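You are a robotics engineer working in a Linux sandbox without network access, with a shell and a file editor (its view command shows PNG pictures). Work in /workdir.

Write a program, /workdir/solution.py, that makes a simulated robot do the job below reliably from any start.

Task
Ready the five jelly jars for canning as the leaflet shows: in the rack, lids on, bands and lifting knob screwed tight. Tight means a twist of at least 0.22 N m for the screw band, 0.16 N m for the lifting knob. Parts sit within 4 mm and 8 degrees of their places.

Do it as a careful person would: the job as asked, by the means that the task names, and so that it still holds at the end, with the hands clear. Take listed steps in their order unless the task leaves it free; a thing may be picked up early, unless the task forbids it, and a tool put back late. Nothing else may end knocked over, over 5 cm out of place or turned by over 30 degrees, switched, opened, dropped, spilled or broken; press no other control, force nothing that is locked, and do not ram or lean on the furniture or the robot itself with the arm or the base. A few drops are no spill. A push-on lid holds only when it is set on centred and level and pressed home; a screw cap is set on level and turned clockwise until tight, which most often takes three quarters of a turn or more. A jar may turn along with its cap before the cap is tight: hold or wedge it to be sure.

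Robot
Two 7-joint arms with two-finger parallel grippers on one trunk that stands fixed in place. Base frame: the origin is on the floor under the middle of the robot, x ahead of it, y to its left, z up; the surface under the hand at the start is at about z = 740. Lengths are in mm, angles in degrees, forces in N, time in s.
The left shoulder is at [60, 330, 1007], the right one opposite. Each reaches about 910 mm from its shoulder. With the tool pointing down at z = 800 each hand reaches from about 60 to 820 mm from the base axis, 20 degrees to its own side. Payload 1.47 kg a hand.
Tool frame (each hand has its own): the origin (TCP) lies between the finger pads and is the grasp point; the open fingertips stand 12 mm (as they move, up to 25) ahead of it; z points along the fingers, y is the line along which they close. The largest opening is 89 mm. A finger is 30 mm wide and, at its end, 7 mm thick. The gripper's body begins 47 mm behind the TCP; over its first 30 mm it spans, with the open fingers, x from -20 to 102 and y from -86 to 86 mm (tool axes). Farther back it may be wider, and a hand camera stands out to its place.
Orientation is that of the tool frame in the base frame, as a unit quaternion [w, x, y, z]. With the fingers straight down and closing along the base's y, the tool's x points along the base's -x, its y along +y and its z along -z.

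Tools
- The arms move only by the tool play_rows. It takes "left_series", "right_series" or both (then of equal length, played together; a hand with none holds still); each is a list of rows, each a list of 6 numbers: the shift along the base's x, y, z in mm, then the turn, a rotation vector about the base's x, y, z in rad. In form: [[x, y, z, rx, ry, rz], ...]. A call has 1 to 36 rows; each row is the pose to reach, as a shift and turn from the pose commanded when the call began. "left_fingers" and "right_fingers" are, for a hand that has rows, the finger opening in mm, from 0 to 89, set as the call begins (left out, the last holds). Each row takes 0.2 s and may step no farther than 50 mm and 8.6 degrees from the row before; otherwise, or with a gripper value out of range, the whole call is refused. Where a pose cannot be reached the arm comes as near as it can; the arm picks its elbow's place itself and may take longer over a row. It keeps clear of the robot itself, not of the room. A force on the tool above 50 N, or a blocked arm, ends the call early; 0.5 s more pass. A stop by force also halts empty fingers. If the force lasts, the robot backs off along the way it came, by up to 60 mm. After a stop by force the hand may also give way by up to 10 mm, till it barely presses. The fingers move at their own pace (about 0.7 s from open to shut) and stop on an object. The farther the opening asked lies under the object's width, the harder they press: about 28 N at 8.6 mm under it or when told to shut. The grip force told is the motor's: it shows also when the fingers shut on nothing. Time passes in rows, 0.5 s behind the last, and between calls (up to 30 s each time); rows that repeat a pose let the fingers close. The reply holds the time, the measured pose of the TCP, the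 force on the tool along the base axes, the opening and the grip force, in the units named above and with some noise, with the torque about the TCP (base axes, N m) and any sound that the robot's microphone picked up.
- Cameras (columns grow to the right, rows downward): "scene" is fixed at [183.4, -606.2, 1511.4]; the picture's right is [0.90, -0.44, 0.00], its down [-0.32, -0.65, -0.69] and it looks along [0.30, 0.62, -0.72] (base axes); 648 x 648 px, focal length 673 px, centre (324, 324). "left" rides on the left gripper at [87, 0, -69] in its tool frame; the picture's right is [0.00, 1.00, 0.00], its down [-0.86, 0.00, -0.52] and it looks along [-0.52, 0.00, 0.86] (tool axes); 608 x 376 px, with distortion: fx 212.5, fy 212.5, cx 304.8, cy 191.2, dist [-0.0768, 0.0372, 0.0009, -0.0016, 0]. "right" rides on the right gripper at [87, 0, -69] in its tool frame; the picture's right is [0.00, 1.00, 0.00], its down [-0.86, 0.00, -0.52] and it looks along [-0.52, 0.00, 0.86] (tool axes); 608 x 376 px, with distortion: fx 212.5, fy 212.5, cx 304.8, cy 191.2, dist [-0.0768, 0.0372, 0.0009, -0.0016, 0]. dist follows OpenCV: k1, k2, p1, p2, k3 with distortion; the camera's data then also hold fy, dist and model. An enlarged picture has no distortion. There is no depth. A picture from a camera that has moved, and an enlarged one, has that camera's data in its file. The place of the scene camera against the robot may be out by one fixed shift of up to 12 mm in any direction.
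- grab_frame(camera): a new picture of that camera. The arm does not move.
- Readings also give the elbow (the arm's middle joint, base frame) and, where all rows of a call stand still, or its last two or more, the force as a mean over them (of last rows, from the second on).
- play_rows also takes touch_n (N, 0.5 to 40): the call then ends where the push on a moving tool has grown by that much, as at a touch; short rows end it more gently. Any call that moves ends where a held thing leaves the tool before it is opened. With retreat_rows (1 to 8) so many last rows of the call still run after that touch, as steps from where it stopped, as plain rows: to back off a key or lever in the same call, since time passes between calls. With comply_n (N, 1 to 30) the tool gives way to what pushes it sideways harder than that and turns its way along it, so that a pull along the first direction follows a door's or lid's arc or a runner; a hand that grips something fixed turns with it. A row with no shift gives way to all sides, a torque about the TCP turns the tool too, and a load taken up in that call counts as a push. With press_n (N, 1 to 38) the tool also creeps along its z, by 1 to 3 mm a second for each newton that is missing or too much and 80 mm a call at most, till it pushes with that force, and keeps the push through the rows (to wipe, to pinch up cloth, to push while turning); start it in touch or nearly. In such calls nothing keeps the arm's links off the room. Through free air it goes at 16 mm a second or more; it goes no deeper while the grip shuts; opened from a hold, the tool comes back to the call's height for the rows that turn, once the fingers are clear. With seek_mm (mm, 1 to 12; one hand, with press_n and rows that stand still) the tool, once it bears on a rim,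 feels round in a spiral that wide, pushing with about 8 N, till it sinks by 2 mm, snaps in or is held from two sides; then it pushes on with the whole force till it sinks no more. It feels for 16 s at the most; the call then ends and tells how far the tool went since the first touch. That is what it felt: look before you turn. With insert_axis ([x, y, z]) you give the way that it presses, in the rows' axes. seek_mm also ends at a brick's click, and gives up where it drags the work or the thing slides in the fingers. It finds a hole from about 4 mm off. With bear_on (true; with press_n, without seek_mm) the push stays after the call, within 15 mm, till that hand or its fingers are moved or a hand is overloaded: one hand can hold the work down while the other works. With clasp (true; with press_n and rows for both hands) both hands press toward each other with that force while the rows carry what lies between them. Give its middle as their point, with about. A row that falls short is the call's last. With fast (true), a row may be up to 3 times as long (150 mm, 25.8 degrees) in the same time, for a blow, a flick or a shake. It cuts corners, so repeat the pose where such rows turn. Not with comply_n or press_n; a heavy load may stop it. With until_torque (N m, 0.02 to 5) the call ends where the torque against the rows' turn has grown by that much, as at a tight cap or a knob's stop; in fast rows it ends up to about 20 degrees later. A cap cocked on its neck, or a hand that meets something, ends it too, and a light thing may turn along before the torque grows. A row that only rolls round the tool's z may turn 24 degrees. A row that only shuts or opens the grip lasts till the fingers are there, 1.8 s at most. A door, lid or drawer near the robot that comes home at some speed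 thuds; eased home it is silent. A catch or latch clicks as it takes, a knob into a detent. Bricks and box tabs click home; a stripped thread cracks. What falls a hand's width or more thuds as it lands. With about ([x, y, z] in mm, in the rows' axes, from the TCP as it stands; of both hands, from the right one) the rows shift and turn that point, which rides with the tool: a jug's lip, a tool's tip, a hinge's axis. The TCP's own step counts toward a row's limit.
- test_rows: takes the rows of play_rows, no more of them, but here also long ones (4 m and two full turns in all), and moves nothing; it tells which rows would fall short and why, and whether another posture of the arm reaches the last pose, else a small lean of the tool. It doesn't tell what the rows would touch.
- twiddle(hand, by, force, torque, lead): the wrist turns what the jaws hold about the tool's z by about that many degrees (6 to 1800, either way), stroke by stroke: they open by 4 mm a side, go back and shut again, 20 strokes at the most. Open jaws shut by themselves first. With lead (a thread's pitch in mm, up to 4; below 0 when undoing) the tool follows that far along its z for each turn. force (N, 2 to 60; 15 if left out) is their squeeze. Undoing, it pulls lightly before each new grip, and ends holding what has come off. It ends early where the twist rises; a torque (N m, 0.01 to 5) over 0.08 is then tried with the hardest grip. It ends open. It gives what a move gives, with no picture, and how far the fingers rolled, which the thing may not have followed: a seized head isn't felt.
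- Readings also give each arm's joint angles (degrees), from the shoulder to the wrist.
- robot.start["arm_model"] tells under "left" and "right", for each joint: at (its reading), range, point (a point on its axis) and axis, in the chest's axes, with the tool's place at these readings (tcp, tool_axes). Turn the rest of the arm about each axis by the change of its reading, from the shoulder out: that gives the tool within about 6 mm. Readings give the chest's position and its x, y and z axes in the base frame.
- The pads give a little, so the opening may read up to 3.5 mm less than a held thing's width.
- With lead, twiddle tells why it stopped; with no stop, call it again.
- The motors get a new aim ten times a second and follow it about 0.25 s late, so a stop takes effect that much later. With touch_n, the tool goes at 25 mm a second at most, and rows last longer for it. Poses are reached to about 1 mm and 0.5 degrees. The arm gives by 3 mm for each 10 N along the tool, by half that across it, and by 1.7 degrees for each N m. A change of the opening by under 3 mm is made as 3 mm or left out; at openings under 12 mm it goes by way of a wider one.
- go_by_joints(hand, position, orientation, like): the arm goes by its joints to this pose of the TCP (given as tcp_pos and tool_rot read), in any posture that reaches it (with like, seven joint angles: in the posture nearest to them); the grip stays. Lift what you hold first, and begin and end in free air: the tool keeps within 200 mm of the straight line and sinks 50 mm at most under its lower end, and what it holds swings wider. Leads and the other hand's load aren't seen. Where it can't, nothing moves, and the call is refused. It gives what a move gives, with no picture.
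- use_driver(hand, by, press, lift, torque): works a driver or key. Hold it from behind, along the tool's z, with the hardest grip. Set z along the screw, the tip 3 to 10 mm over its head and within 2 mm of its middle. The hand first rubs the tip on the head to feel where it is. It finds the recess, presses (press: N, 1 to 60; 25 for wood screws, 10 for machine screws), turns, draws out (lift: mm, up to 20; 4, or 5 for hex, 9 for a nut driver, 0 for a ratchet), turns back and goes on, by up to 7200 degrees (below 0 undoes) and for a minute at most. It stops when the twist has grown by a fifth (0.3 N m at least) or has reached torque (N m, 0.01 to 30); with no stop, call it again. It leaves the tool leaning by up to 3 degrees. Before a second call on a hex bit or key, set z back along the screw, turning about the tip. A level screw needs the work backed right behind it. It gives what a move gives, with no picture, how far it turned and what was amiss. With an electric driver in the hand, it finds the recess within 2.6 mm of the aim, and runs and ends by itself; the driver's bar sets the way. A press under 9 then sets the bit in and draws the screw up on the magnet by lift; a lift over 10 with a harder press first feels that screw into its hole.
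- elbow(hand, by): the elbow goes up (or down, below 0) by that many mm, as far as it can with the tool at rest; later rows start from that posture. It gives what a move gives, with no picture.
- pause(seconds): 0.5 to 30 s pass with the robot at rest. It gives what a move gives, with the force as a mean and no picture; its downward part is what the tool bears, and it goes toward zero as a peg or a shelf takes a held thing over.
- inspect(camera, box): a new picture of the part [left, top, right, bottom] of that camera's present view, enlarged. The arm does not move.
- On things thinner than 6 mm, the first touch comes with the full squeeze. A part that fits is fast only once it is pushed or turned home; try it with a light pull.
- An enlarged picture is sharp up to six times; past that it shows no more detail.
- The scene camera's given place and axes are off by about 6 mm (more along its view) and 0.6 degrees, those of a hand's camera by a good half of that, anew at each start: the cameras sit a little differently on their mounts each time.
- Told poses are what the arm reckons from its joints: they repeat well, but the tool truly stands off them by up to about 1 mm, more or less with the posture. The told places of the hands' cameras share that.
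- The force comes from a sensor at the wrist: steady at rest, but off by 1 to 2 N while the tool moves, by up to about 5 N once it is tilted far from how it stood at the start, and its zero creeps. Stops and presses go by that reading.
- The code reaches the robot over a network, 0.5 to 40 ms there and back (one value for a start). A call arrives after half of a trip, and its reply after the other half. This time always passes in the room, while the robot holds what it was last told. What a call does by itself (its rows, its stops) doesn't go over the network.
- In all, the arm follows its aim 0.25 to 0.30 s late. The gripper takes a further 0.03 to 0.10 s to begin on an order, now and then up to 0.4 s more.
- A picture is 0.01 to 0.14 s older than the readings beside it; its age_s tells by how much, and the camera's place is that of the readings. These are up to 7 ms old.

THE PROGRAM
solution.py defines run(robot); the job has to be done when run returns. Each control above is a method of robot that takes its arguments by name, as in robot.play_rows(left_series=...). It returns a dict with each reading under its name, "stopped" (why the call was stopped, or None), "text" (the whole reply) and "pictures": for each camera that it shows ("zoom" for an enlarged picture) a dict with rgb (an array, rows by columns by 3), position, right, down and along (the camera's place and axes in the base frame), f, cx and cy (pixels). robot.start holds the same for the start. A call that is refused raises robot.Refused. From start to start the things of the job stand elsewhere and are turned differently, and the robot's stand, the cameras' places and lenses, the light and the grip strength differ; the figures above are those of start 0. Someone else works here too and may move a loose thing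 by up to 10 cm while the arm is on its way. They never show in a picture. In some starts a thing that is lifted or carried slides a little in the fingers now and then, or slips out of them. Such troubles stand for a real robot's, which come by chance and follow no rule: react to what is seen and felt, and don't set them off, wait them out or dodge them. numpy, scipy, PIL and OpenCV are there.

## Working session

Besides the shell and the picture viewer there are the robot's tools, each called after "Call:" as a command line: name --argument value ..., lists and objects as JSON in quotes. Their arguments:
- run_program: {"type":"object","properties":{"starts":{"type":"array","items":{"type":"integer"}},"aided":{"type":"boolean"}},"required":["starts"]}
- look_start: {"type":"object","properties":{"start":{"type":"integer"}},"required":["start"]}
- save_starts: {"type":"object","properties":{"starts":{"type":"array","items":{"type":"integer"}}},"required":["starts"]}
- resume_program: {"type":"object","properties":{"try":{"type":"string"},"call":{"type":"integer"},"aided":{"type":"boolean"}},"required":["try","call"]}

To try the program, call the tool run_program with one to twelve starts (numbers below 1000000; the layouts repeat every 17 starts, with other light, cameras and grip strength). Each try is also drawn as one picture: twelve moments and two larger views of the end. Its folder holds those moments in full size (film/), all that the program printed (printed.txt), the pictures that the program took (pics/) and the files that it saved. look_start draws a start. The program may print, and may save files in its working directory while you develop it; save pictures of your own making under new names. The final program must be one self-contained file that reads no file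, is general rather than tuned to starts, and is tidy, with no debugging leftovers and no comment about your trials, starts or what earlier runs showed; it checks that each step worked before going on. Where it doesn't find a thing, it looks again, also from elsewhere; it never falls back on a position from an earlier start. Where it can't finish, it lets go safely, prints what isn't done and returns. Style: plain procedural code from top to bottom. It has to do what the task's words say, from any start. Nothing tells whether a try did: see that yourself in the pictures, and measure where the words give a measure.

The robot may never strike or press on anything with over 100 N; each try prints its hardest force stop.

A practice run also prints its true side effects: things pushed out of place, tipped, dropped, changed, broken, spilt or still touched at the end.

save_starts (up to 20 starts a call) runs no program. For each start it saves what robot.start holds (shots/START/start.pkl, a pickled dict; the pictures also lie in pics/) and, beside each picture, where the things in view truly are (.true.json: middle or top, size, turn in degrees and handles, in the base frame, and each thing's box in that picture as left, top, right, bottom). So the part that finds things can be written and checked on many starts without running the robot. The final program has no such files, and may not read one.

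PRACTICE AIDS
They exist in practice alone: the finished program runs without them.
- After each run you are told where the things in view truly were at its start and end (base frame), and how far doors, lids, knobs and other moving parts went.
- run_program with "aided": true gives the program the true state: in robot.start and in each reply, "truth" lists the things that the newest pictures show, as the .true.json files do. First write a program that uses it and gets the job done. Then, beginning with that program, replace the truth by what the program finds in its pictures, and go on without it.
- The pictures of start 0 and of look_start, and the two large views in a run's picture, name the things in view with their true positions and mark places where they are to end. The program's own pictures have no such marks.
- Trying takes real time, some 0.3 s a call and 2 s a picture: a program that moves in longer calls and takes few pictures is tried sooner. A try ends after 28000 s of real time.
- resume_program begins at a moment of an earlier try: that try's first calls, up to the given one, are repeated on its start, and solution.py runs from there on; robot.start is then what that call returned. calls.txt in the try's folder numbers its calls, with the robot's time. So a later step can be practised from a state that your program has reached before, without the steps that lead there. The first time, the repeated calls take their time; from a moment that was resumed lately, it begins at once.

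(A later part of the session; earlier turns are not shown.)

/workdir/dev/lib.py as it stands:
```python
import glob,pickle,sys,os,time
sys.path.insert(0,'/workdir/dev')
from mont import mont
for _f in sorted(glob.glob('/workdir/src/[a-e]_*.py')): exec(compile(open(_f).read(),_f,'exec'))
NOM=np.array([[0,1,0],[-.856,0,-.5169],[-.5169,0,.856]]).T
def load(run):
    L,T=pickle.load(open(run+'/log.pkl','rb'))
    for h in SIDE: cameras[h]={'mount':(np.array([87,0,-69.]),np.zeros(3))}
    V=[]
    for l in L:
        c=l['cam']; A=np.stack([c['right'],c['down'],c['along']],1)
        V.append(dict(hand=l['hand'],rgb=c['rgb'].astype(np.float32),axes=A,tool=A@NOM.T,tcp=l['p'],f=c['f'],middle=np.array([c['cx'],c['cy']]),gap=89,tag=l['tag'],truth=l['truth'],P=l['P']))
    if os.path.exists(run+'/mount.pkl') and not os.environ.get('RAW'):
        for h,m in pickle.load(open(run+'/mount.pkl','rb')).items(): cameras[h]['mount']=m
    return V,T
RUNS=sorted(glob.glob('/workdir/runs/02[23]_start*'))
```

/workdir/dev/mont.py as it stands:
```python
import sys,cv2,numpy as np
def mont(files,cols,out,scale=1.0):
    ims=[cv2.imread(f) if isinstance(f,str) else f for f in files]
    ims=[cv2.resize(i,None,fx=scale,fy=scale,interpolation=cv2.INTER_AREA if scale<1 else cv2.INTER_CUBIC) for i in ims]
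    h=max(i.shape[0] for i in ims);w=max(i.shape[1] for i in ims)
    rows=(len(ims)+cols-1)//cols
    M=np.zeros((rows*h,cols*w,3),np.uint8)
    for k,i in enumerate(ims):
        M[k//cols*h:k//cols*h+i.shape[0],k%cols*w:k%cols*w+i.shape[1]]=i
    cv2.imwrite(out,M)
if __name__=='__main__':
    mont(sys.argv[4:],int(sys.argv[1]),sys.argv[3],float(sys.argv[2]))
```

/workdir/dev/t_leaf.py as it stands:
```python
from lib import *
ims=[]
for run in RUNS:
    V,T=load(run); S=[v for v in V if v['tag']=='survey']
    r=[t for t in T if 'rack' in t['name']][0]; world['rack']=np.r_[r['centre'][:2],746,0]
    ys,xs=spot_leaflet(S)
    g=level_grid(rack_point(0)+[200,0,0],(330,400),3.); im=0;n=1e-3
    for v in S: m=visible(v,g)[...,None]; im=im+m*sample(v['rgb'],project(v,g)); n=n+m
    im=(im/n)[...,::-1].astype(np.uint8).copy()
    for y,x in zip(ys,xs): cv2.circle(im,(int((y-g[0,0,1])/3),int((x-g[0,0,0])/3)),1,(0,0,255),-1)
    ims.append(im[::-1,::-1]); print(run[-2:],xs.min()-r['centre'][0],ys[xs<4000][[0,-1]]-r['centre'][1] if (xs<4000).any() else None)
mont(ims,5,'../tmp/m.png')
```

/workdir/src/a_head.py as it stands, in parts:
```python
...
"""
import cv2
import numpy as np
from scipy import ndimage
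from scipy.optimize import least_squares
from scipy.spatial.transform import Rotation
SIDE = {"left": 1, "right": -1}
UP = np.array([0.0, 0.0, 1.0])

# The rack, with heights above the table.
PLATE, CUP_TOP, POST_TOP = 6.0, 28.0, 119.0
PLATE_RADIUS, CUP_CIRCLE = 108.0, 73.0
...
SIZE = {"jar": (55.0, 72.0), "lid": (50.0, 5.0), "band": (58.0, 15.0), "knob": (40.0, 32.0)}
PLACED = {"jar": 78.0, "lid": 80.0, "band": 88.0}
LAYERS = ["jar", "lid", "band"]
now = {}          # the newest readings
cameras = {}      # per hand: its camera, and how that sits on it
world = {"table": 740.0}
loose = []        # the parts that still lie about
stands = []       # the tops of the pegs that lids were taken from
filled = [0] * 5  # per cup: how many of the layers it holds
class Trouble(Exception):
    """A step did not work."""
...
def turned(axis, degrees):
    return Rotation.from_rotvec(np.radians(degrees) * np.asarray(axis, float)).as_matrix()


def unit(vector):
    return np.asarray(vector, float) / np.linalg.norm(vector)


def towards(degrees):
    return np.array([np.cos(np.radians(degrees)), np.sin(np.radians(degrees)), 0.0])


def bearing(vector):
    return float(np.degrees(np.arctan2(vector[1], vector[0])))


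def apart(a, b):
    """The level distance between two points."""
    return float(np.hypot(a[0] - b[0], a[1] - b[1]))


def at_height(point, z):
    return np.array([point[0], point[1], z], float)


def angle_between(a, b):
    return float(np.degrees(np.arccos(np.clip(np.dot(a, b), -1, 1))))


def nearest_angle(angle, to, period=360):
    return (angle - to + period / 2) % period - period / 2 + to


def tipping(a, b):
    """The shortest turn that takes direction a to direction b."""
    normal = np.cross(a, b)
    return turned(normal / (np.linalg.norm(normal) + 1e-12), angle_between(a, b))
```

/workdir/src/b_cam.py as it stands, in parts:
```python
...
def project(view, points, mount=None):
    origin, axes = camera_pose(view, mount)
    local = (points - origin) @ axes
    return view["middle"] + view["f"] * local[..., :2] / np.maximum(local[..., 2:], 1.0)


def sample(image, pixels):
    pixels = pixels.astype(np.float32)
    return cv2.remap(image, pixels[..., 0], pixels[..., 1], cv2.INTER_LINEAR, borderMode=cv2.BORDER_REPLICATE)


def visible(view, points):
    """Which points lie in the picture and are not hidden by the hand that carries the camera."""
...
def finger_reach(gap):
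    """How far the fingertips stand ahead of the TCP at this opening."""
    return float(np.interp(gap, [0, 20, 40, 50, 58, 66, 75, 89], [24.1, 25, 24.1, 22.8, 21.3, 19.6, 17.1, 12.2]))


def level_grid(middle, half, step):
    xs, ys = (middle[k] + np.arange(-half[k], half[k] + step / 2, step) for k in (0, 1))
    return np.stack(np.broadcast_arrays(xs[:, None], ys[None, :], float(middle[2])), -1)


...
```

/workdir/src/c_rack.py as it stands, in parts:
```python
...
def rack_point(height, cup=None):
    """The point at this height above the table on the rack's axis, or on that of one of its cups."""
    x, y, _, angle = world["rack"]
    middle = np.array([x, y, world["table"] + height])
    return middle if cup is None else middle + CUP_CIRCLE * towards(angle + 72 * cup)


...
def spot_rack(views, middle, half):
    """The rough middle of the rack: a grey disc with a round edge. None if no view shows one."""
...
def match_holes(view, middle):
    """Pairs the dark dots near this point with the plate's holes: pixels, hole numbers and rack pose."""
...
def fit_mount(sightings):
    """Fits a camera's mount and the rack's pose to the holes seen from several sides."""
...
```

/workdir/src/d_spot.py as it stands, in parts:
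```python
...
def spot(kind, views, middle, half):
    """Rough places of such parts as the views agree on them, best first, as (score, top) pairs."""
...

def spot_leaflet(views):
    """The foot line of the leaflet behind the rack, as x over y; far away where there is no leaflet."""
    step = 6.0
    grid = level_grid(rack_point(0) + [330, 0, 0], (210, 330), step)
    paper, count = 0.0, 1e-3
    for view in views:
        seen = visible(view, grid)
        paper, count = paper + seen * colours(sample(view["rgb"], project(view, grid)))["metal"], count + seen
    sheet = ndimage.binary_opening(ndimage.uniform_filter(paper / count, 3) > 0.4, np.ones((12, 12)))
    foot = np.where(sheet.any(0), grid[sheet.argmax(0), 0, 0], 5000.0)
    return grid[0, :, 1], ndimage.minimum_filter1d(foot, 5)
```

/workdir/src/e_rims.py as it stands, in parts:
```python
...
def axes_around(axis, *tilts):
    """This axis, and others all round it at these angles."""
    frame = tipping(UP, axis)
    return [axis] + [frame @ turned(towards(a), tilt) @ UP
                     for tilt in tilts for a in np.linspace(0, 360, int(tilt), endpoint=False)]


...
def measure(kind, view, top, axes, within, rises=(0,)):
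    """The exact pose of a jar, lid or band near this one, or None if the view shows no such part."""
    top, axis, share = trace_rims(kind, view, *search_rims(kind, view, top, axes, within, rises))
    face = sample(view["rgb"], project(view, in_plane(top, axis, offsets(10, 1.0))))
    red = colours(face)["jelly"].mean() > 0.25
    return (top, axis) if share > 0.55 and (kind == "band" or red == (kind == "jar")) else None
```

View /workdir/tmp/m.png

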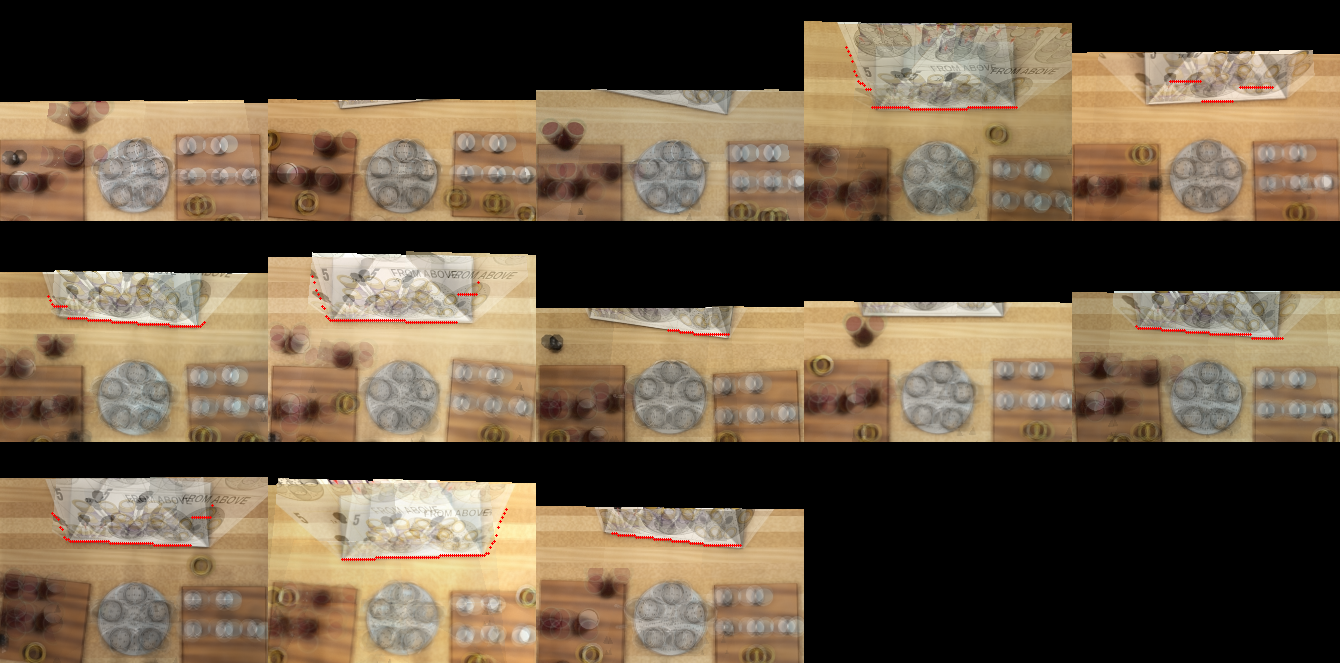

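```bash
cd /workdir && python - <<'E'
p='/workdir/src/d_spot.py'; s=open(p).read()
s=s[:s.index('def spot_leaflet')]+'''def spot_leaflet(views):
    """The foot line of the leaflet behind the rack, as x over y; far away where there is no leaflet."""
    grid = level_grid(rack_point(0) + [330, 0, 0], (210, 330), 6.0)
    paper, count = 0.0, 1e-3
    for view in views:
        flat, seen = sample(view["rgb"], project(view, grid)), visible(view, grid)
        paper, count = paper + seen * (flat[..., 2] > 0.66 * flat[..., 0]), count + seen
    sheet = ndimage.binary_opening(ndimage.uniform_filter(paper / count, 5) > 0.5, np.ones((8, 16)))
    foot = np.where(sheet.any(0), grid[sheet.argmax(0), 0, 0], 5000.0)
    return grid[0, :, 1], ndimage.minimum_filter1d(foot, 9)
'''
open(p,'w').write(s)
E
cat > src/g_move.py <<'E'


# ---------------------------------------------------------------- moving the arms

def call(control, **arguments):
    reply = control(**arguments)
    now.update(reply)
    return reply


def pose(hand):
    w, x, y, z = now[hand + "_tool_rot"]
    return np.array(now[hand + "_tcp_pos"], float), Rotation.from_quat([x, y, z, w]).as_matrix()


def other(hand):
    return "left" if hand == "right" else "right"


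def attitude(yaw, lean=0.0):
    """Fingers down, with the camera on the side of this bearing and the fingertips leaned toward it."""
    return turned(UP, yaw + 180) @ turned([0, 1, 0], lean) @ np.diag([-1.0, 1.0, -1.0])


def shoulder(hand):
    return np.array([60.0, 330.0 * SIDE[hand], 1007.0])


def outward(hand, point):
    return bearing(point - shoulder(hand))


def heading(hand, position, rotation):
    """The yaw of a tool pose, counted the way that the wrist gets there."""
    return nearest_angle(bearing(rotation[:, 1]) + 90, outward(hand, position))


def spare_reach(hand, position, rotation):
    """How much farther the arm could stretch in this pose."""
    wrist = position - 247 * rotation[:, 2] - shoulder(hand)
    along = wrist @ rotation[:, 2]
    return 632 - float(np.hypot(along, np.linalg.norm(wrist - along * rotation[:, 2]) - 76))


def route(hand, stops, step=45.0):
    """Poses a row apart, from where the hand is through these poses."""
    position, rotation = pose(hand)
    poses = []
    for goal, goal_rotation in stops:
        yaw = heading(hand, position, rotation)
        swing = heading(hand, goal, goal_rotation) - yaw
        tilt = Rotation.from_matrix(rotation.T @ turned(UP, -swing) @ goal_rotation)
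        turn = abs(swing) + np.degrees(tilt.magnitude())
        count = int(max(np.linalg.norm(goal - position) / step, turn / 8)) + 1
        for share in np.r_[np.arange(1, count + 1) / count, 1.0]:
            poses.append((position + share * (goal - position),
                          turned(UP, share * swing) @ rotation @ (tilt ** share).as_matrix()))
        position, rotation = goal, goal_rotation
    return poses


def play(robot, routes, fingers=None, **options):
    """Plays each hand's poses; tells whether something stopped them."""
    count = max(len(poses) for poses in routes.values())
    bases = {hand: pose(hand) for hand in routes}
    for rows in np.array_split(np.arange(count), (count + 21) // 22):
        arguments = {}
        for hand, poses in routes.items():
            chunk = [poses[min(row, len(poses) - 1)] for row in rows]
            position, rotation = bases[hand]
            arguments[hand + "_series"] = [
                np.r_[p - position, Rotation.from_matrix(r @ rotation.T).as_rotvec()].tolist() for p, r in chunk]
            if fingers is not None:
                arguments[hand + "_fingers"] = float(fingers)
            bases[hand] = chunk[-1]
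        if call(robot.play_rows, **arguments, **options)["stopped"]:
            return True
    return False


def move(robot, hand, *stops, fingers=None, step=45.0):
    """Goes through these poses in free air."""
    if play(robot, {hand: route(hand, stops, step)}, fingers):
        raise Trouble(f"the {hand} hand was stopped on its way")
    position, rotation = pose(hand)
    if np.linalg.norm(position - stops[-1][0]) > 5 or np.trace(rotation.T @ stops[-1][1]) < 2.995:
        raise Trouble(f"the {hand} hand fell short")


def feel(robot, hand, goal, step=2.0, force=4.0):
    """Goes straight and slowly to this point; tells whether it touched something before."""
    return play(robot, {hand: route(hand, [(goal, pose(hand)[1])], step)}, touch_n=force)


def set_fingers(robot, hand, opening):
    rows = [[0.0] * 6] * 2
    call(robot.play_rows, **{hand + "_series": rows, hand + "_fingers": float(opening)})
    return now[hand + "_finger_gap"]


def travel(robot, hand, position, rotation, fingers=None, hanging=30.0):
    """Goes to a pose by way of a height at which the fingers, or what hangs from them, clear the post."""
    height = world["table"] + POST_TOP + hanging + 15
    start, start_rotation = pose(hand)
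    stops = [(at_height(start, height), start_rotation)] if start[2] < height else []
    stops += [(at_height(position, height), rotation)] if position[2] < height else []
    move(robot, hand, *stops, (position, rotation), fingers=fingers)


def rise(robot, hand, height):
    position, rotation = pose(hand)
    if position[2] < world["table"] + height:
        play(robot, {hand: route(hand, [(at_height(position, world["table"] + height), rotation)])})


def go_by_joints(robot, hand, position, rotation, like):
    x, y, z, w = Rotation.from_matrix(rotation).as_quat()
    try:
        call(robot.go_by_joints, hand=hand, position=position.tolist(), orientation=[w, x, y, z], like=like)
    except robot.Refused as refusal:
        raise Trouble(f"the {hand} arm can't take up its posture") from refusal


def park(robot, hand):
    """Takes the arm to its own side, above all things, with the elbow up."""
    position, rotation = np.array([380.0, 480.0 * SIDE[hand], world["table"] + 250]), attitude(0, 10)
    if np.linalg.norm(pose(hand)[0] - position) > 10:
        rise(robot, hand, 200)
        go_by_joints(robot, hand, position, rotation, [-20, -25, 0, 145, 0, 45, -20])


def take_turn(robot, hand):
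    """Makes room for this hand, and sets its elbow right if that has wandered."""
    park(robot, other(hand))
    if abs(now[hand + "_joint angles"][2]) > 45:
        park(robot, hand)


# ---------------------------------------------------------------- taking pictures

def picture_axes(picture):
    return np.stack([picture["right"], picture["down"], picture["along"]], 1).astype(float)


def note_cameras(start):
    for hand in SIDE:
        picture, (position, rotation) = start["pictures"][hand], pose(hand)
        cameras[hand] = {"mount": ((picture["position"] - position) @ rotation, np.zeros(3)),
                         "axes": rotation.T @ picture_axes(picture), "f": picture["f"],
                         "size": np.array(picture["rgb"].shape[1::-1], float)}


def look(robot, hand, point=None, half=0.0):
    """A picture by this hand's camera: all of its view, or enlarged to this far around a point."""
    camera = cameras[hand]
    middle = extent = camera["size"] / 2
    if point is not None:
        position, rotation = pose(hand)
        local = ((point - position) @ rotation - camera["mount"][0]) @ camera["axes"]
        extent = extent * np.clip(camera["f"] * half / local[2] / extent[1], 0.2, 1.0)
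        middle = np.clip(middle + camera["f"] * local[:2] / local[2], extent, camera["size"] - extent)
    box = np.r_[middle - extent, middle + extent].astype(int).tolist()
    picture = call(robot.inspect, camera=hand, box=box)["pictures"]["zoom"]
    axes = picture_axes(picture)
    return {"hand": hand, "rgb": picture["rgb"].astype(np.float32), "f": picture["f"], "axes": axes,
            "middle": np.array([picture["cx"], picture["cy"]]), "tool": axes @ camera["axes"].T,
            "tcp": pose(hand)[0], "gap": now[hand + "_finger_gap"]}


def viewpoint(hand, point, turn, lean, distance):
    """A pose within reach from which the camera looks at this point, or nearly so."""
    rotation = attitude(outward(hand, point) + turn, lean)
    position = point - rotation @ (distance * cameras[hand]["axes"][:, 2] + cameras[hand]["mount"][0])
    while spare_reach(hand, position, rotation) < 5:
        position = position - 10 * towards(outward(hand, position))
    return position, rotation
E
cat > src/h_plan.py <<'E'


# ---------------------------------------------------------------- choosing grips

# Per kind: how far behind the fingertips the part is held, how far below its top, and the gap that closes on it.
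GRIP = {"jar": (8.0, 23.0, 40.0), "lid": (7.5, 2.5, 46.0), "band": (4.0, 8.5, 45.0), "knob": (9.0, 9.5, 0.0)}
LEANS = (0, 8, 15, 22, 30)


def opening_for(kind):
    return SIZE[kind][0] + 13


@functools.cache
def gripper_points(opening):
    """Points that fill the gripper, in the tool frame, as it closes from this opening."""
    inner, tip = opening / 2, finger_reach(opening - 13)
    linkage = np.interp(opening, [0, 55, 89], [62, 76, 86])
    blocks = [(-15, 15, inner, inner + 8, tip - 8, tip), (-15, 15, inner, inner + 15, tip - 41, tip - 8),
              (-14, 14, inner + 8, (inner + 15 + linkage) / 2, -40, -26), (-14, 14, inner + 8, linkage, -70, -44),
              (-21, 28, 0, 50, -80, -49), (-37, 37, 0, 45, -250, -130), (-57, -34, 0, 25, -120, -85),
              (30, 75, 0, 13, -105, -80), (75, 108, 0, 13, -100, -68)]
    points = np.concatenate([np.stack(np.meshgrid(*[np.linspace(low, high, int((high - low) / 11) + 2)
                                                    for low, high in np.reshape(block, (3, 2))]), -1).reshape(-1, 3)
                             for block in blocks])
    return np.concatenate([points, points * [1, -1, 1]])


def obstacles(skip_part=None, skip_cup=None, at_least=0):
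    """All that stands on the table, as upright cylinders (x, y, top, radius); cups count with at_least layers."""
    things = [(*rack_point(PLATE), PLATE_RADIUS), (*rack_point(POST_TOP), 5.0)]
    things += [(*top, 19.0) for top in stands]
    for cup in range(5):
        things.append((*rack_point(CUP_TOP, cup), 32.5))
        layers = max(filled[cup], at_least)
        if layers and cup != skip_cup:
            things.append((*rack_point(PLACED[LAYERS[layers - 1]], cup), 29.0))
    for part in loose:
        if part is not skip_part:
            width, height = SIZE[part["kind"]]
            slant = np.hypot(*part["axis"][:2])
            middle = part["top"] - part["axis"] * height / 2
            top = max(part["top"][2], middle[2]) + slant * width / 2
            things.append((*at_height(middle, top), width / 2 + slant * min(height / 2, 8) + 2))
    return np.array(things)


def clearance(points, things):
    """How far these points keep from the cylinders and from the leaflet, which leans back from its foot."""
    near = things[np.hypot(*(things[:, :2] - points[0, :2]).T) < 170 + things[:, 3]]
    low = points[points[:, 2] < world["table"] + POST_TOP + 20]
    beside = np.hypot(low[:, None, 0] - near[:, 0], low[:, None, 1] - near[:, 1]) - near[:, 3]
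    gaps = np.hypot(np.maximum(beside, 0), np.maximum(low[:, None, 2] - near[:, 2], 0))
    leaflet = np.interp(points[:, 1], *world["leaflet"]) + 0.45 * (points[:, 2] - world["table"]) - points[:, 0]
    return min(gaps.min(initial=30.0), leaflet.min())


def hanging(kind):
    """How far the fingers, or a part of this kind in them, reach below the TCP."""
    return 65.0 if kind == "jar" else 40.0 if kind == "knob" else 30.0


def stance(hand, kind, top, axis, lean, things, avoid=()):
    """The best tool pose for holding a part at this pose with this lean, as (cost, position, rotation)."""
    width, height = SIZE[kind]
    inset, depth, _ = GRIP[kind]
    slant = np.hypot(*axis[:2])
    floor = max(world["table"], top[2] - height * axis[2] - slant * width / 2)
    if kind == "lid" and floor > world["table"] + 12:
        floor -= 12
    if kind == "band":
        depth = min(depth, height - 2.5 - inset * towards(lean)[0] - 15 * abs(towards(lean)[1]))
    above = world["table"] + POST_TOP + hanging(kind) + 15
    points = gripper_points(opening_for(kind))
    best = (np.inf, None, None)
    for yaw in outward(hand, top) + np.arange(-120, 121, 15):
        rotation = tipping(UP, axis) @ attitude(yaw, lean)
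        position = top - depth * axis - (finger_reach(width) - inset) * rotation[:, 2]
        spare = min(spare_reach(hand, at_height(position, z), rotation) for z in (position[2], above))
        turn = heading(hand, position, rotation) - outward(hand, position)
        cost = (turn / 100) ** 2 + (angle_between(-rotation[:, 2], UP) / 14) ** 2 + max(0, 20 - spare) / 15
        if spare < 0 or abs(turn) > 125 or cost >= best[0]:
            continue
        placed = position + points @ rotation.T
        lift = max(0.0, floor + 1.5 - placed[:, 2].min())
        room = clearance(placed + lift * UP, things)
        cost += 0.5 * lift + (max(0, 14 - room) / 4) ** 2 + 5 * sum(np.trace(rotation.T @ r) > 2.8 for r in avoid)
        if room > 2 and lift < 7.5 and cost < best[0]:
            best = (cost, position + lift * UP, rotation)
    return best


def choose(kind):
    """Which part goes to which cup next, by which hand and with which lean."""
    layer = LAYERS.index(kind)
    parts = [part for part in loose if part["kind"] == kind]
    cups = [cup for cup in range(5) if filled[cup] == layer]
    ways = list(itertools.product(SIDE, LEANS))
    picks = np.array([[stance(hand, kind, part["top"], part["axis"], lean, obstacles(part), part["avoid"])[0]
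                       for hand, lean in ways] for part in parts])
    puts = np.array([[stance(hand, kind, rack_point(PLACED[kind], cup), UP, lean, obstacles(None, cup, layer + 1))[0]
                      for hand, lean in ways] for cup in cups])
    totals = np.minimum(picks[:, None] + puts[None], 1000.0)
    pairs = [(p, c, totals[p, c].argmin()) for p, c in zip(*linear_sum_assignment(totals.min(-1)))]
    pairs = [pair for pair in pairs if totals[pair] < 1000]
    if not pairs:
        return None
    p, c, way = max(pairs, key=lambda pair: (parts[pair[0]]["exact"], ways[pair[2]][0] == world["hand"], -totals[pair]))
    return parts[p], cups[c], *ways[way]
E
sed -i 's/^import cv2$/import functools\nimport itertools\n\nimport cv2/; s/import least_squares/import least_squares, linear_sum_assignment/; s/^world = .*/world = {"table": 740.0, "hand": "left"}/' src/a_head.py
sed -i 's#/workdir/src/\[a-e\]_#/workdir/src/[a-x]_#' dev/lib.py
cd dev; python t_leaf.py; cat > t_plan.py <<'E'
from lib import *
import json
def layout(s):
    T={}
    for f in glob.glob(f'/workdir/shots/{s}/pics/*.true.json'):
        d=json.load(open(f)); d=d if isinstance(d,list) else d.get('things',d)
        for t in d: T[t['name'],tuple(t['centre'])]=t
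    return list(T.values())
for run in RUNS:
    V,T=load(run); r=[t for t in T if 'rack' in t['name']][0]; world['rack']=np.r_[r['centre'][:2],746,(r['yaw']+90+36)%72-36]
    world['leaflet']=(np.array([-260,-250,250,260])+r['centre'][1],np.array([5000,200,200,5000])+r['centre'][0])
    loose[:]=[dict(kind=t['name'].split()[-1],top=np.r_[t['centre'][:2],t['centre'][2]+SIZE[t['name'].split()[-1]][1]/2],axis=UP,avoid=[],exact=False) for t in T if t is not r]
    filled[:]=[0]*5; out=run[-2:]; t0=time.time()
    for k in LAYERS:
        out+=' | '
        for n in range(5):
            c=choose(k)
            if c is None: out+=' NONE'; filled[:]=[LAYERS.index(k)+1]*5; break
            part,cup,hand,lean=c; loose[:]=[p for p in loose if p is not part]; filled[cup]+=1; world['hand']=hand
            out+=f' {hand[0]}{cup}/{lean}'
    print(out,round(time.time()-t0,1))
E
python t_plan.py
```

```text
18 4303.0 None
24 4304.0 None
25 120.0 [-330.  246.]
17 210.0 [-246.  270.]
19 228.0 [-270.  204.]
20 222.0 [-312.  270.]
22 120.0 [-330.  288.]
23 192.0 [-210.  138.]
26 246.0 [-108.  120.]
27 120.0 [-330.  234.]
29 222.0 [-258.  258.]
30 186.0 [-306.  210.]
33 228.0 [-246.  216.]
18 |  l2/0 l3/0 l1/8 l4/15 l0/30 |  r2/8 r3/0 r4/8 r1/22 r0/30 |  r3/0 r4/8 l1/8 l2/0 l0/22 2.2
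24 |  l2/0 l3/0 l1/8 l0/22 r4/15 |  r3/0 r2/15 r4/8 r0/30 l1/30 |  l2/0 l1/15 l0/22 r3/0 r4/15 2.3
25 |  l2/0 l1/0 l3/0 l4/8 l0/15 |  l0/22 r3/0 r4/8 r2/8 r1/15 |  r2/8 r4/15 l1/8 l3/0 l0/15 2.8
17 |  l0/0 l3/0 l2/0 l4/0 l1/0 |  l0/0 l2/0 r3/0 r4/0 r1/8 |  r3/0 r4/0 r1/0 l0/0 l2/0 3.2
19 |  l3/0 l2/0 l1/0 l0/8 r4/0 |  r2/0 r3/0 r4/0 r0/8 r1/8 |  r2/8 r4/8 l3/8 l1/0 l0/8 2.9
20 |  l4/0 l2/0 l3/0 l0/0 l1/8 |  l0/8 r3/0 r4/0 r2/0 r1/15 |  r3/0 l4/0 l2/0 l0/0 l1/15 2.7
22 |  l0/0 l2/0 l1/0 l4/0 r3/0 |  r3/0 r4/0 r1/8 r2/0 l0/0 |  l4/0 l1/8 l0/0 l2/0 r3/0 3.3
23 |  l2/0 l3/0 l1/8 l4/8 l0/15 |  l1/8 l0/15 l2/22 r3/15 r4/22 |  r3/15 l1/8 l2/0 l4/15 l0/15 2.2
26 |  l3/0 l1/8 l4/15 l0/15 l2/30 |  l0/22 l1/30 r3/8 r4/15 r2/15 |  r3/8 r4/15 l1/8 l2/0 l0/15 2.2
27 |  l2/0 l1/0 l4/8 l0/15 r3/0 |  r3/0 r4/8 r2/8 r0/22 l1/15 |  l2/0 l1/0 l0/15 r3/0 r4/15 2.5
29 |  r3/0 l2/0 l1/0 l4/0 l0/0 |  l1/0 l2/8 r3/0 r4/0 r0/8 |  r4/8 r3/0 r2/15 l1/0 l0/0 2.9
30 |  l2/0 l3/0 l1/0 r0/0 r4/0 |  r0/0 r3/0 r2/0 r1/0 r4/0 |  r0/0 r2/0 r4/0 l3/0 l1/0 2.9
33 |  l3/0 l2/0 l4/0 l1/0 l0/8 |  l0/8 l1/15 r3/0 r4/8 r2/15 |  r4/8 r2/15 l3/8 l1/8 l0/8 2.4
```

```bash
cd /workdir && python - <<'E'
p='/workdir/src/d_spot.py'; s=open(p).read()
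s=s.replace('''        paper, count = paper + seen * (flat[..., 2] > 0.66 * flat[..., 0]), count + seen
    sheet = ndimage.binary_opening(ndimage.uniform_filter(paper / count, 5) > 0.5, np.ones((8, 16)))
''','''        pallor, count = pallor + seen * (flat[..., 2] + 4) / (flat[..., 0] + 4), count + seen
    pallor = ndimage.median_filter(pallor / count, 5)
    sheet = ndimage.binary_opening(pallor > 1.2 * np.median(pallor[:6]), np.ones((8, 16)))
''').replace("paper, count = 0.0, 1e-3","pallor, count = 0.0, 1e-3")
open(p,'w').write(s)
p='/workdir/src/g_move.py'; s=open(p).read()
s=s[:s.index('def viewpoint')]+'''def viewpoint(hand, point, rotation, height, slant=31.0):
    """A pose at this height, within reach, whose camera sees the point this far off the tool's axis."""
    ray = rotation @ turned([0, 1, 0], -slant) @ UP
    eye = rotation @ cameras[hand]["mount"][0]
    position = point - eye + ray * (world["table"] + height + eye[2] - point[2]) / ray[2]
    while spare_reach(hand, position, rotation) < 3:
        position = position - 5 * towards(outward(hand, position))
    return position, rotation
'''
s=s.replace('''def travel(robot, hand, position, rotation, fingers=None, hanging=30.0):
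    """Goes to a pose by way of a height at which the fingers, or what hangs from them, clear the post."""
    height = world["table"] + POST_TOP + hanging + 15
''','''def safe_height(kind=None):
    """How high above the table the fingers, or a part of this kind in them, clear the post."""
    return POST_TOP + {"jar": 80.0, "knob": 55.0}.get(kind, 45.0)


def travel(robot, hand, position, rotation, fingers=None):
    """Goes to a pose by way of the safe height."""
    height = world["table"] + safe_height(held.get("kind"))
''')
open(p,'w').write(s)
p='/workdir/src/h_plan.py'; s=open(p).read()
a=s.index('def hanging'); b=s.index('def stance'); s=s[:a]+s[b:]
s=s.replace('POST_TOP + hanging(kind) + 15','safe_height(kind)')
open(p,'w').write(s)
p='/workdir/src/a_head.py'; s=open(p).read()
s=s.replace('stands = []  ','held = {}         # the part in the fingers, with its pose in the tool frame\nstands = []  ')
open(p,'w').write(s)
E
cat > src/i_find.py <<'E'


# ---------------------------------------------------------------- finding things

def survey(robot, aside=0.0):
    """Pictures of the whole table, taken by both hands side by side."""
    for hand in SIDE:
        park(robot, hand)
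    views = []
    for x, y, lean in ((400, 460, 12), (520, 460, 22), (650, 460, 28), (650, 170, 40), (520, 170, 22), (400, 170, 12)):
        goals = {hand: np.array([x, y * side + aside, world["table"] + 245]) for hand, side in SIDE.items()}
        play(robot, {hand: route(hand, [(goal, attitude(0, lean))]) for hand, goal in goals.items()}, 89)
        views += [look(robot, hand) for hand in SIDE]
    return views


def note_rack(rack):
    world["rack"] = np.r_[rack[:3], nearest_angle(rack[3], world["rack"][3], 72)]


def sight_rack(robot, hand):
    """Finds the rack from where the hand is; gives the view and its holes, or None."""
    middle = rack_point(PLATE)
    view = look(robot, hand, middle, 135)
    match = match_holes(view, middle)
    if match is None:
        middle = spot_rack([look(robot, hand)], middle, (180, 180))
        if middle is None:
            return None
        view = look(robot, hand, middle, 135)
        match = match_holes(view, middle)
    if match is None:
        return None
    note_rack(match[2])
    return view, match


def find_rack(robot, hand):
    """Measures where the rack stands, looking from several sides if need be."""
    slant = 10 if held else 31
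    for turn, lean, height in ((0, 15, 200), (-50, 10, 260), (50, 10, 260), (0, 30, 300)):
        rotation = attitude(outward(hand, rack_point(0)) + turn, lean)
        travel(robot, hand, *viewpoint(hand, rack_point(PLATE), rotation, height, slant))
        if sight_rack(robot, hand):
            return
    raise Trouble("the rack can't be seen")


def calibrate(robot, hand):
    """Finds out how the camera sits on this hand, from the rack's holes seen from five sides."""
    take_turn(robot, hand)
    for _ in range(4):
        sightings = []
        for turn, lean, aside in ((-125, 0, 0), (-60, 10, 80), (0, 30, 0), (60, 10, -80), (125, 0, 0)):
            rotation = attitude(outward(hand, rack_point(0)) + turn, lean)
            travel(robot, hand, *viewpoint(hand, rack_point(PLATE) + aside * rotation[:, 1], rotation, 175))
            sightings.append(sight_rack(robot, hand))
        sightings = [sighting for sighting in sightings if sighting]
        if len(sightings) >= 4:
            mount, rack, misfit = fit_mount(sightings)
            if misfit < 0.5:
                cameras[hand]["mount"] = mount
                note_rack(rack)
                return
        find_rack(robot, hand)
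    raise Trouble(f"the {hand} camera can't be calibrated")


def wanted(kind):
    """How many loose parts of this kind there must be."""
    return 1 if kind == "knob" else sum(layers <= LAYERS.index(kind) for layers in filled)


def take_stock(kind, views, middle, half):
    """Adds the parts of this kind that the views show to the loose ones, as far as some are missing."""
    least = {"jar": 0.2, "lid": 0.33, "band": 0.25, "knob": 0.3}[kind]
    for score, top in spot(kind, views, middle, half):
        missing = wanted(kind) > sum(part["kind"] == kind for part in loose)
        new = all(apart(top, part["top"]) > 30 for part in loose) and apart(top, rack_point(0)) > PLATE_RADIUS
        if missing and new and score > least:
            loose.append({"kind": kind, "top": top, "axis": UP, "exact": False, "avoid": []})


def search_table(robot, kind):
    """Looks over the table again until no part of this kind is missing."""
    for aside in (0, 70, -70):
        if wanted(kind) > sum(part["kind"] == kind for part in loose):
            take_stock(kind, survey(robot, aside), TABLE_MIDDLE, TABLE_HALF)


def forget(part):
    loose[:] = [each for each in loose if each is not part]


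def examine(robot, hand, part):
    """Measures a loose part from where the hand is. If it has gone, looks for it round about."""
    kind = part["kind"]
    view = look(robot, hand, part["top"], 55)
    if part["exact"]:
        found = measure(kind, view, part["top"], [part["axis"]], 6)
    else:
        found = measure(kind, view, part["top"], axes_around(UP, 7, 13), 18, (-6, -2, 2))
    if found:
        part.update(top=found[0], axis=found[1] if angle_between(found[1], UP) > 3 else UP, exact=True)
        return True
    forget(part)
    views = []
    for turn in (-30, 30):
        travel(robot, hand, *viewpoint(hand, part["top"], attitude(outward(hand, part["top"]) + turn, 20), 230, 20))
        views.append(look(robot, hand))
    take_stock(kind, views, part["top"], (170, 170))
    return False
E
cat > src/j_carry.py <<'E'


# ---------------------------------------------------------------- picking and placing

def holding(hand, kind):
    return abs(now[hand + "_finger_gap"] - SIZE[kind][0] + 1) < 3.5


def hover(robot, hand, part, lean):
    """Measures a part from a hand's width above it."""
    _, position, rotation = stance(hand, part["kind"], part["top"], UP, lean, obstacles(part))
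    travel(robot, hand, position + 80 * UP, rotation, fingers=89)
    examine(robot, hand, part)


def pick(robot, hand, part, lean):
    """Takes a measured part and lifts it, unless a last look shows that it has been moved."""
    kind = part["kind"]
    _, position, rotation = stance(hand, kind, part["top"], part["axis"], lean, obstacles(part), part["avoid"])
    part["avoid"].append(rotation)
    before, way_in = part["top"], part["axis"] if part["axis"][2] > 0.9 else -rotation[:, 2]
    above = position + (GRIP[kind][1] + 22) * way_in
    if apart(pose(hand)[0], position) < 40:
        move(robot, hand, (above + 30 * UP, rotation), (above, rotation), fingers=89, step=25)
    else:
        travel(robot, hand, above, rotation, fingers=89)
    if not examine(robot, hand, part):
        return False
    position = position + part["top"] - before
    move(robot, hand, (position + (GRIP[kind][1] + 14) * way_in, rotation), fingers=opening_for(kind))
    if feel(robot, hand, position, step=4, force=5):
        if np.linalg.norm(pose(hand)[0] - position) > 4:
            part["exact"] = False
            raise Trouble(f"the fingers met something beside the {kind}")
        move(robot, hand, (pose(hand)[0] + 3 * way_in, rotation))
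    set_fingers(robot, hand, GRIP[kind][2])
    part["exact"] = False
    if not holding(hand, kind):
        raise Trouble(f"the fingers missed the {kind}")
    position, rotation = pose(hand)
    forget(part)
    held.update(kind=kind, hand=hand, home=(position, rotation), part=part,
                top=(part["top"] - position) @ rotation * [1, 0, 1], axis=unit(part["axis"] @ rotation * [1, 0, 1]))
    if kind == "lid" and part["top"][2] > world["table"] + 18:
        stands.append(part["top"] - 5 * UP)
    move(robot, hand, (position + 20 * UP, rotation), step=10)
    return True


def see_held(robot, hand):
    """Measures how the part sits in the fingers."""
    kind = held["kind"]
    if not holding(hand, kind):
        raise Trouble(f"the {kind} has slipped out")
    position, rotation = pose(hand)
    top, axis = position + rotation @ held["top"], rotation @ held["axis"]
    axes = [turned(rotation[:, 1], tilt) @ axis for tilt in (0, -6, 6, -12, 12, -18, 18)]
    found = measure(kind, look(robot, hand, top, 45), top, axes, 12, (-9, -6, -3, 0, 3))
    if found:
        held.update(top=(found[0] - position) @ rotation, axis=found[1] @ rotation)


def carrying(top, rotation):
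    """The tool pose, turned much like this, that holds the part level with its top at this point."""
    rotation = tipping(rotation @ held["axis"], UP) @ rotation
    return top - rotation @ held["top"], rotation


def see_layer(robot, hand, layer, cup):
    """The pose of a cup's jar, lid or band, as seen from where the hand is, or None."""
    top = rack_point(PLACED[LAYERS[layer]], cup)
    return measure(LAYERS[layer], look(robot, hand, top, 50), top, [UP], 8, (-3, 0, 3))


def find_place(robot, hand, cup, lean):
    """Where the held part's top is to go, seen from close by, and the tool's turn for putting it there."""
    kind, layer = held["kind"], filled[cup]
    for _ in range(3):
        place = rack_point(PLACED[kind], cup)
        rotation = stance(hand, kind, place, UP, lean, obstacles(None, cup))[2]
        if rotation is None:
            raise Trouble("the cup is out of reach")
        if layer == 0:
            travel(robot, hand, *viewpoint(hand, rack_point(PLATE), rotation, safe_height(kind), 10))
            if sight_rack(robot, hand) and apart(rack_point(0, cup), place) < 10:
                return rack_point(PLACED[kind], cup), rotation
        else:
            travel(robot, hand, *viewpoint(hand, place, rotation, safe_height(kind), 19))
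            below = see_layer(robot, hand, layer - 1, cup)
            if below:
                return at_height(below[0], place[2]), rotation
        find_rack(robot, hand)
    raise Trouble(f"the place for the {kind} can't be seen")


def let_go(robot, hand):
    set_fingers(robot, hand, opening_for(held["kind"]))
    held.clear()
    position, rotation = pose(hand)
    move(robot, hand, (position + 35 * UP, rotation), step=12)


def put(robot, hand, cup, lean):
    """Sets the held part in its cup, or on what is in it."""
    kind = held["kind"]
    gap = {"jar": 28.0, "lid": 9.0, "band": 14.0}[kind]
    for _ in range(3):
        place, rotation = find_place(robot, hand, cup, lean)
        travel(robot, hand, *carrying(place + (gap + 12) * UP, rotation))
        see_held(robot, hand)
        move(robot, hand, carrying(place + gap * UP, rotation))
        move(robot, hand, carrying(place + gap * UP, rotation))
        seat = carrying(place, rotation)[0]
        touched = feel(robot, hand, seat - 5 * UP, step=2.5 if kind == "jar" else 1.5, force=5)
        if touched and pose(hand)[0][2] < seat[2] + 2.5:
            break
    else:
        raise Trouble(f"the {kind} does not go into its place")
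    let_go(robot, hand)
    move(robot, hand, viewpoint(hand, place, rotation, safe_height(), 36), fingers=89)
    seen = see_layer(robot, hand, filled[cup], cup)
    if not seen or np.linalg.norm(seen[0] - place) > 3.5 or angle_between(seen[1], UP) > 6:
        raise Trouble(f"the {kind} does not sit well")
    filled[cup] += 1


def recover(robot):
    """After a mishap: sets a held part back where it was, and takes the hands up."""
    hand = world["hand"]
    if held and holding(hand, held["kind"]):
        position, rotation = held["home"]
        travel(robot, hand, position + 12 * UP, rotation)
        feel(robot, hand, position - 3 * UP)
        loose.append(held["part"])
        let_go(robot, hand)
    held.clear()
    set_fingers(robot, hand, max(now[hand + "_finger_gap"], 72))
    park(robot, hand)


def fill(robot, kind):
    """Brings a part of this kind to each cup."""
    for _ in range(30):
        if not wanted(kind):
            return
        search_table(robot, kind)
        choice = choose(kind) if any(part["kind"] == kind for part in loose) else None
        if choice is None:
            raise Trouble(f"no {kind} that can be brought to the rack is found")
        part, cup, hand, lean = choice
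        world["hand"] = hand
        try:
            take_turn(robot, hand)
            if not part["exact"]:
                hover(robot, hand, part, lean)
            elif pick(robot, hand, part, lean):
                put(robot, hand, cup, lean)
        except Trouble as trouble:
            print(f"Trying again: {trouble}.")
            recover(robot)
    raise Trouble(f"not every {kind} is in place")
E
cat > src/y_run.py <<'E'


# ---------------------------------------------------------------- the job

def take_in_scene(robot):
    """Finds the rack, calibrates both cameras on it, and notes where the leaflet and the parts are."""
    for aside in (0, 70, -70):
        views = survey(robot, aside)
        middle = spot_rack(views, TABLE_MIDDLE, TABLE_HALF)
        if middle is not None:
            break
    else:
        raise Trouble("the rack is not found")
    world["rack"] = np.r_[middle, 0.0]
    world["leaflet"] = spot_leaflet(views)
    for hand in SIDE:
        calibrate(robot, hand)
    for kind in SIZE:
        take_stock(kind, views, TABLE_MIDDLE, TABLE_HALF)


def run(robot):
    now.update(robot.start)
    note_cameras(robot.start)
    try:
        take_in_scene(robot)
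        for kind in LAYERS:
            fill(robot, kind)
    except Trouble as trouble:
        print(f"Not finished: {trouble}.")
    for hand in SIDE:
        park(robot, hand)
E
sed -i 's/^# The rack, with heights above the table./TABLE_MIDDLE, TABLE_HALF = (620.0, 40.0), (340.0, 680.0)  # the part of the room that is searched\n\n&/' src/a_head.py
cat > dev/z_dev.py <<'E'


# ================= development logging
import pickle, time, traceback
np.set_printoptions(precision=1, suppress=True, linewidth=200)
VIEWS = []
def say(*a): print(f"[{now.get('clock', 0):.0f}|{NCALL[0]}]", *a)
NCALL = [0]
def _wrap(name, before=None, after=None):
    inner = globals()[name]
    def outer(*a, **k):
        if before: before(*a, **k)
        r = inner(*a, **k)
        if after: after(r, *a, **k)
        return r
    globals()[name] = outer
def _truth(kind, top):
    ts = [t for t in now.get('truth', []) if t['name'].endswith(kind)]
    return min(ts, key=lambda t: np.linalg.norm(np.array(t['centre']) - top)) if ts else None
def _call(r, control, **k):
    NCALL[0] += 1
    odd = [l for l in r['text'].split('\n') if any(w in l for w in ('out of reach', 'sound', 'heard', 'left the', 'slip'))]
    if odd or (r['stopped'] and 'touch_n' not in k and 'until_torque' not in k): say('  !!', r['stopped'], ' | '.join(odd)[:260])
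def _look(v, robot, hand, point=None, half=0):
    VIEWS.append({**v, 'rgb': cv2.imencode('.jpg', v['rgb'].astype(np.uint8), [1, 97])[1], 'n': NCALL[0], 'P': point, 'mount': cameras[hand]['mount'], 'truth': now.get('truth'), 'held': dict(held)})
SH = [0]
def _trace(r, *a): SH[0] = r[2]
def _measure(r, kind, view, top, axes, within, rises=(0,)):
    s = f"   {kind} {view['hand'][0]} q{SH[0]:.2f} "
    if r is None: say(s + f"NOT FOUND near {top}"); return
    t = _truth(kind, r[0]); s += f"{r[0]} d{r[0]-top} tilt {angle_between(r[1], UP):.1f}"
    if t: s += f" err {r[0] - r[1] * SIZE[kind][1] / 2 - t['centre']} t{t['tilt']}"
    say(s)
def _rack(r, robot, hand):
    t = _truth('rack', rack_point(0))
    say('   rack', hand[0], None if r is None else len(r[1][1]), world['rack'], (world['rack'][:2] - t['centre'][:2], t['yaw']) if t else '')
def _feel(r, robot, hand, goal, **k): say('   feel', r, pose(hand)[0] - goal, now[hand + '_ft_force'])
_wrap('call', after=_call); _wrap('look', after=_look); _wrap('trace_rims', after=_trace); _wrap('measure', after=_measure)
_wrap('sight_rack', after=_rack); _wrap('feel', after=_feel)
_wrap('fit_mount', after=lambda r, s: say('mount', r[0][0], np.degrees(r[0][1]), r[1], round(r[2], 2)))
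_wrap('take_stock', after=lambda r, kind, *a: say('stock', kind, [p['top'][:2].astype(int).tolist() for p in loose if p['kind'] == kind]))
_wrap('spot_leaflet', after=lambda r, v: say('leaflet', r[1][::10].astype(int)))
_wrap('pick', before=lambda robot, hand, part, lean: say('pick', part['kind'], hand, lean), after=lambda r, robot, hand, *a: say('   gap', now[hand + '_finger_gap'], np.array(now[hand + '_joint angles']).astype(int)))
_wrap('put', before=lambda robot, hand, cup, lean: say('put', cup))
_wrap('see_held', before=lambda robot, hand: held.update(was=(held['top'], held['axis'])), after=lambda r, robot, hand: say('   held moved', held['top'] - held['was'][0], round(angle_between(held['axis'], held['was'][1]), 1)))
def snapshot(): return pickle.dumps((cameras, world, loose, stands, filled))
def restore(blob):
    c, w, l, s, f = pickle.loads(blob); cameras.update(c); world.update(w); loose[:] = l; stands[:] = s; filled[:] = f
def _snap(tag):
    open(f'state_{tag}_{NCALL[0]}.pkl', 'wb').write(snapshot()); say('== state', tag)
_wrap('take_in_scene', after=lambda r, robot: _snap('scene')); _wrap('fill', after=lambda r, robot, kind: _snap(kind))
_run = run
def run(robot):
    try: (globals().get('dev_run') or _run)(robot)
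    except Exception: traceback.print_exc(); print(traceback.format_exc())
    finally: pickle.dump(VIEWS, open('views.pkl', 'wb')); print('\n' * 3 + ' ' * 2400); say('END', filled)
E
cat > dev/mk.sh <<'E'
#!/bin/sh
cd /workdir; cat src/*.py dev/z_dev.py "$@" > solution.py && python -m py_compile solution.py
E
chmod +x dev/mk.sh; cd dev; python t_leaf.py
cat > x_knobviews.py <<'E'
def dev_run(robot):
    now.update(robot.start); note_cameras(robot.start)
    take_in_scene(robot)
    k = [p for p in loose if p['kind'] == 'knob'][0]; h = 'left'; take_turn(robot, h)
    for turn, lean, slant in ((0, 20, 20), (0, 0, 35), (-100, 0, 35), (100, 0, 35)):
        travel(robot, h, *viewpoint(h, k['top'], attitude(outward(h, k['top']) + turn, lean), 125, slant)); look(robot, h, k['top'], 50); VIEWS[-1]['tag'] = 'knob'
    for kind in LAYERS: fill(robot, kind)
    for hand in SIDE: park(robot, hand)
E
./mk.sh dev/x_knobviews.py
```

```text
18 4303.0 None
24 4304.0 None
25 4340.0 None
17 210.0 [-252.  306.]
19 228.0 [-276.  204.]
20 222.0 [-222.  246.]
22 234.0 [-234.  240.]
23 192.0 [-204.  156.]
26 246.0 [-108.   84.]
27 186.0 [-228.  222.]
29 222.0 [-252.  264.]
30 186.0 [-294.  198.]
33 228.0 [-240.  198.]
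```

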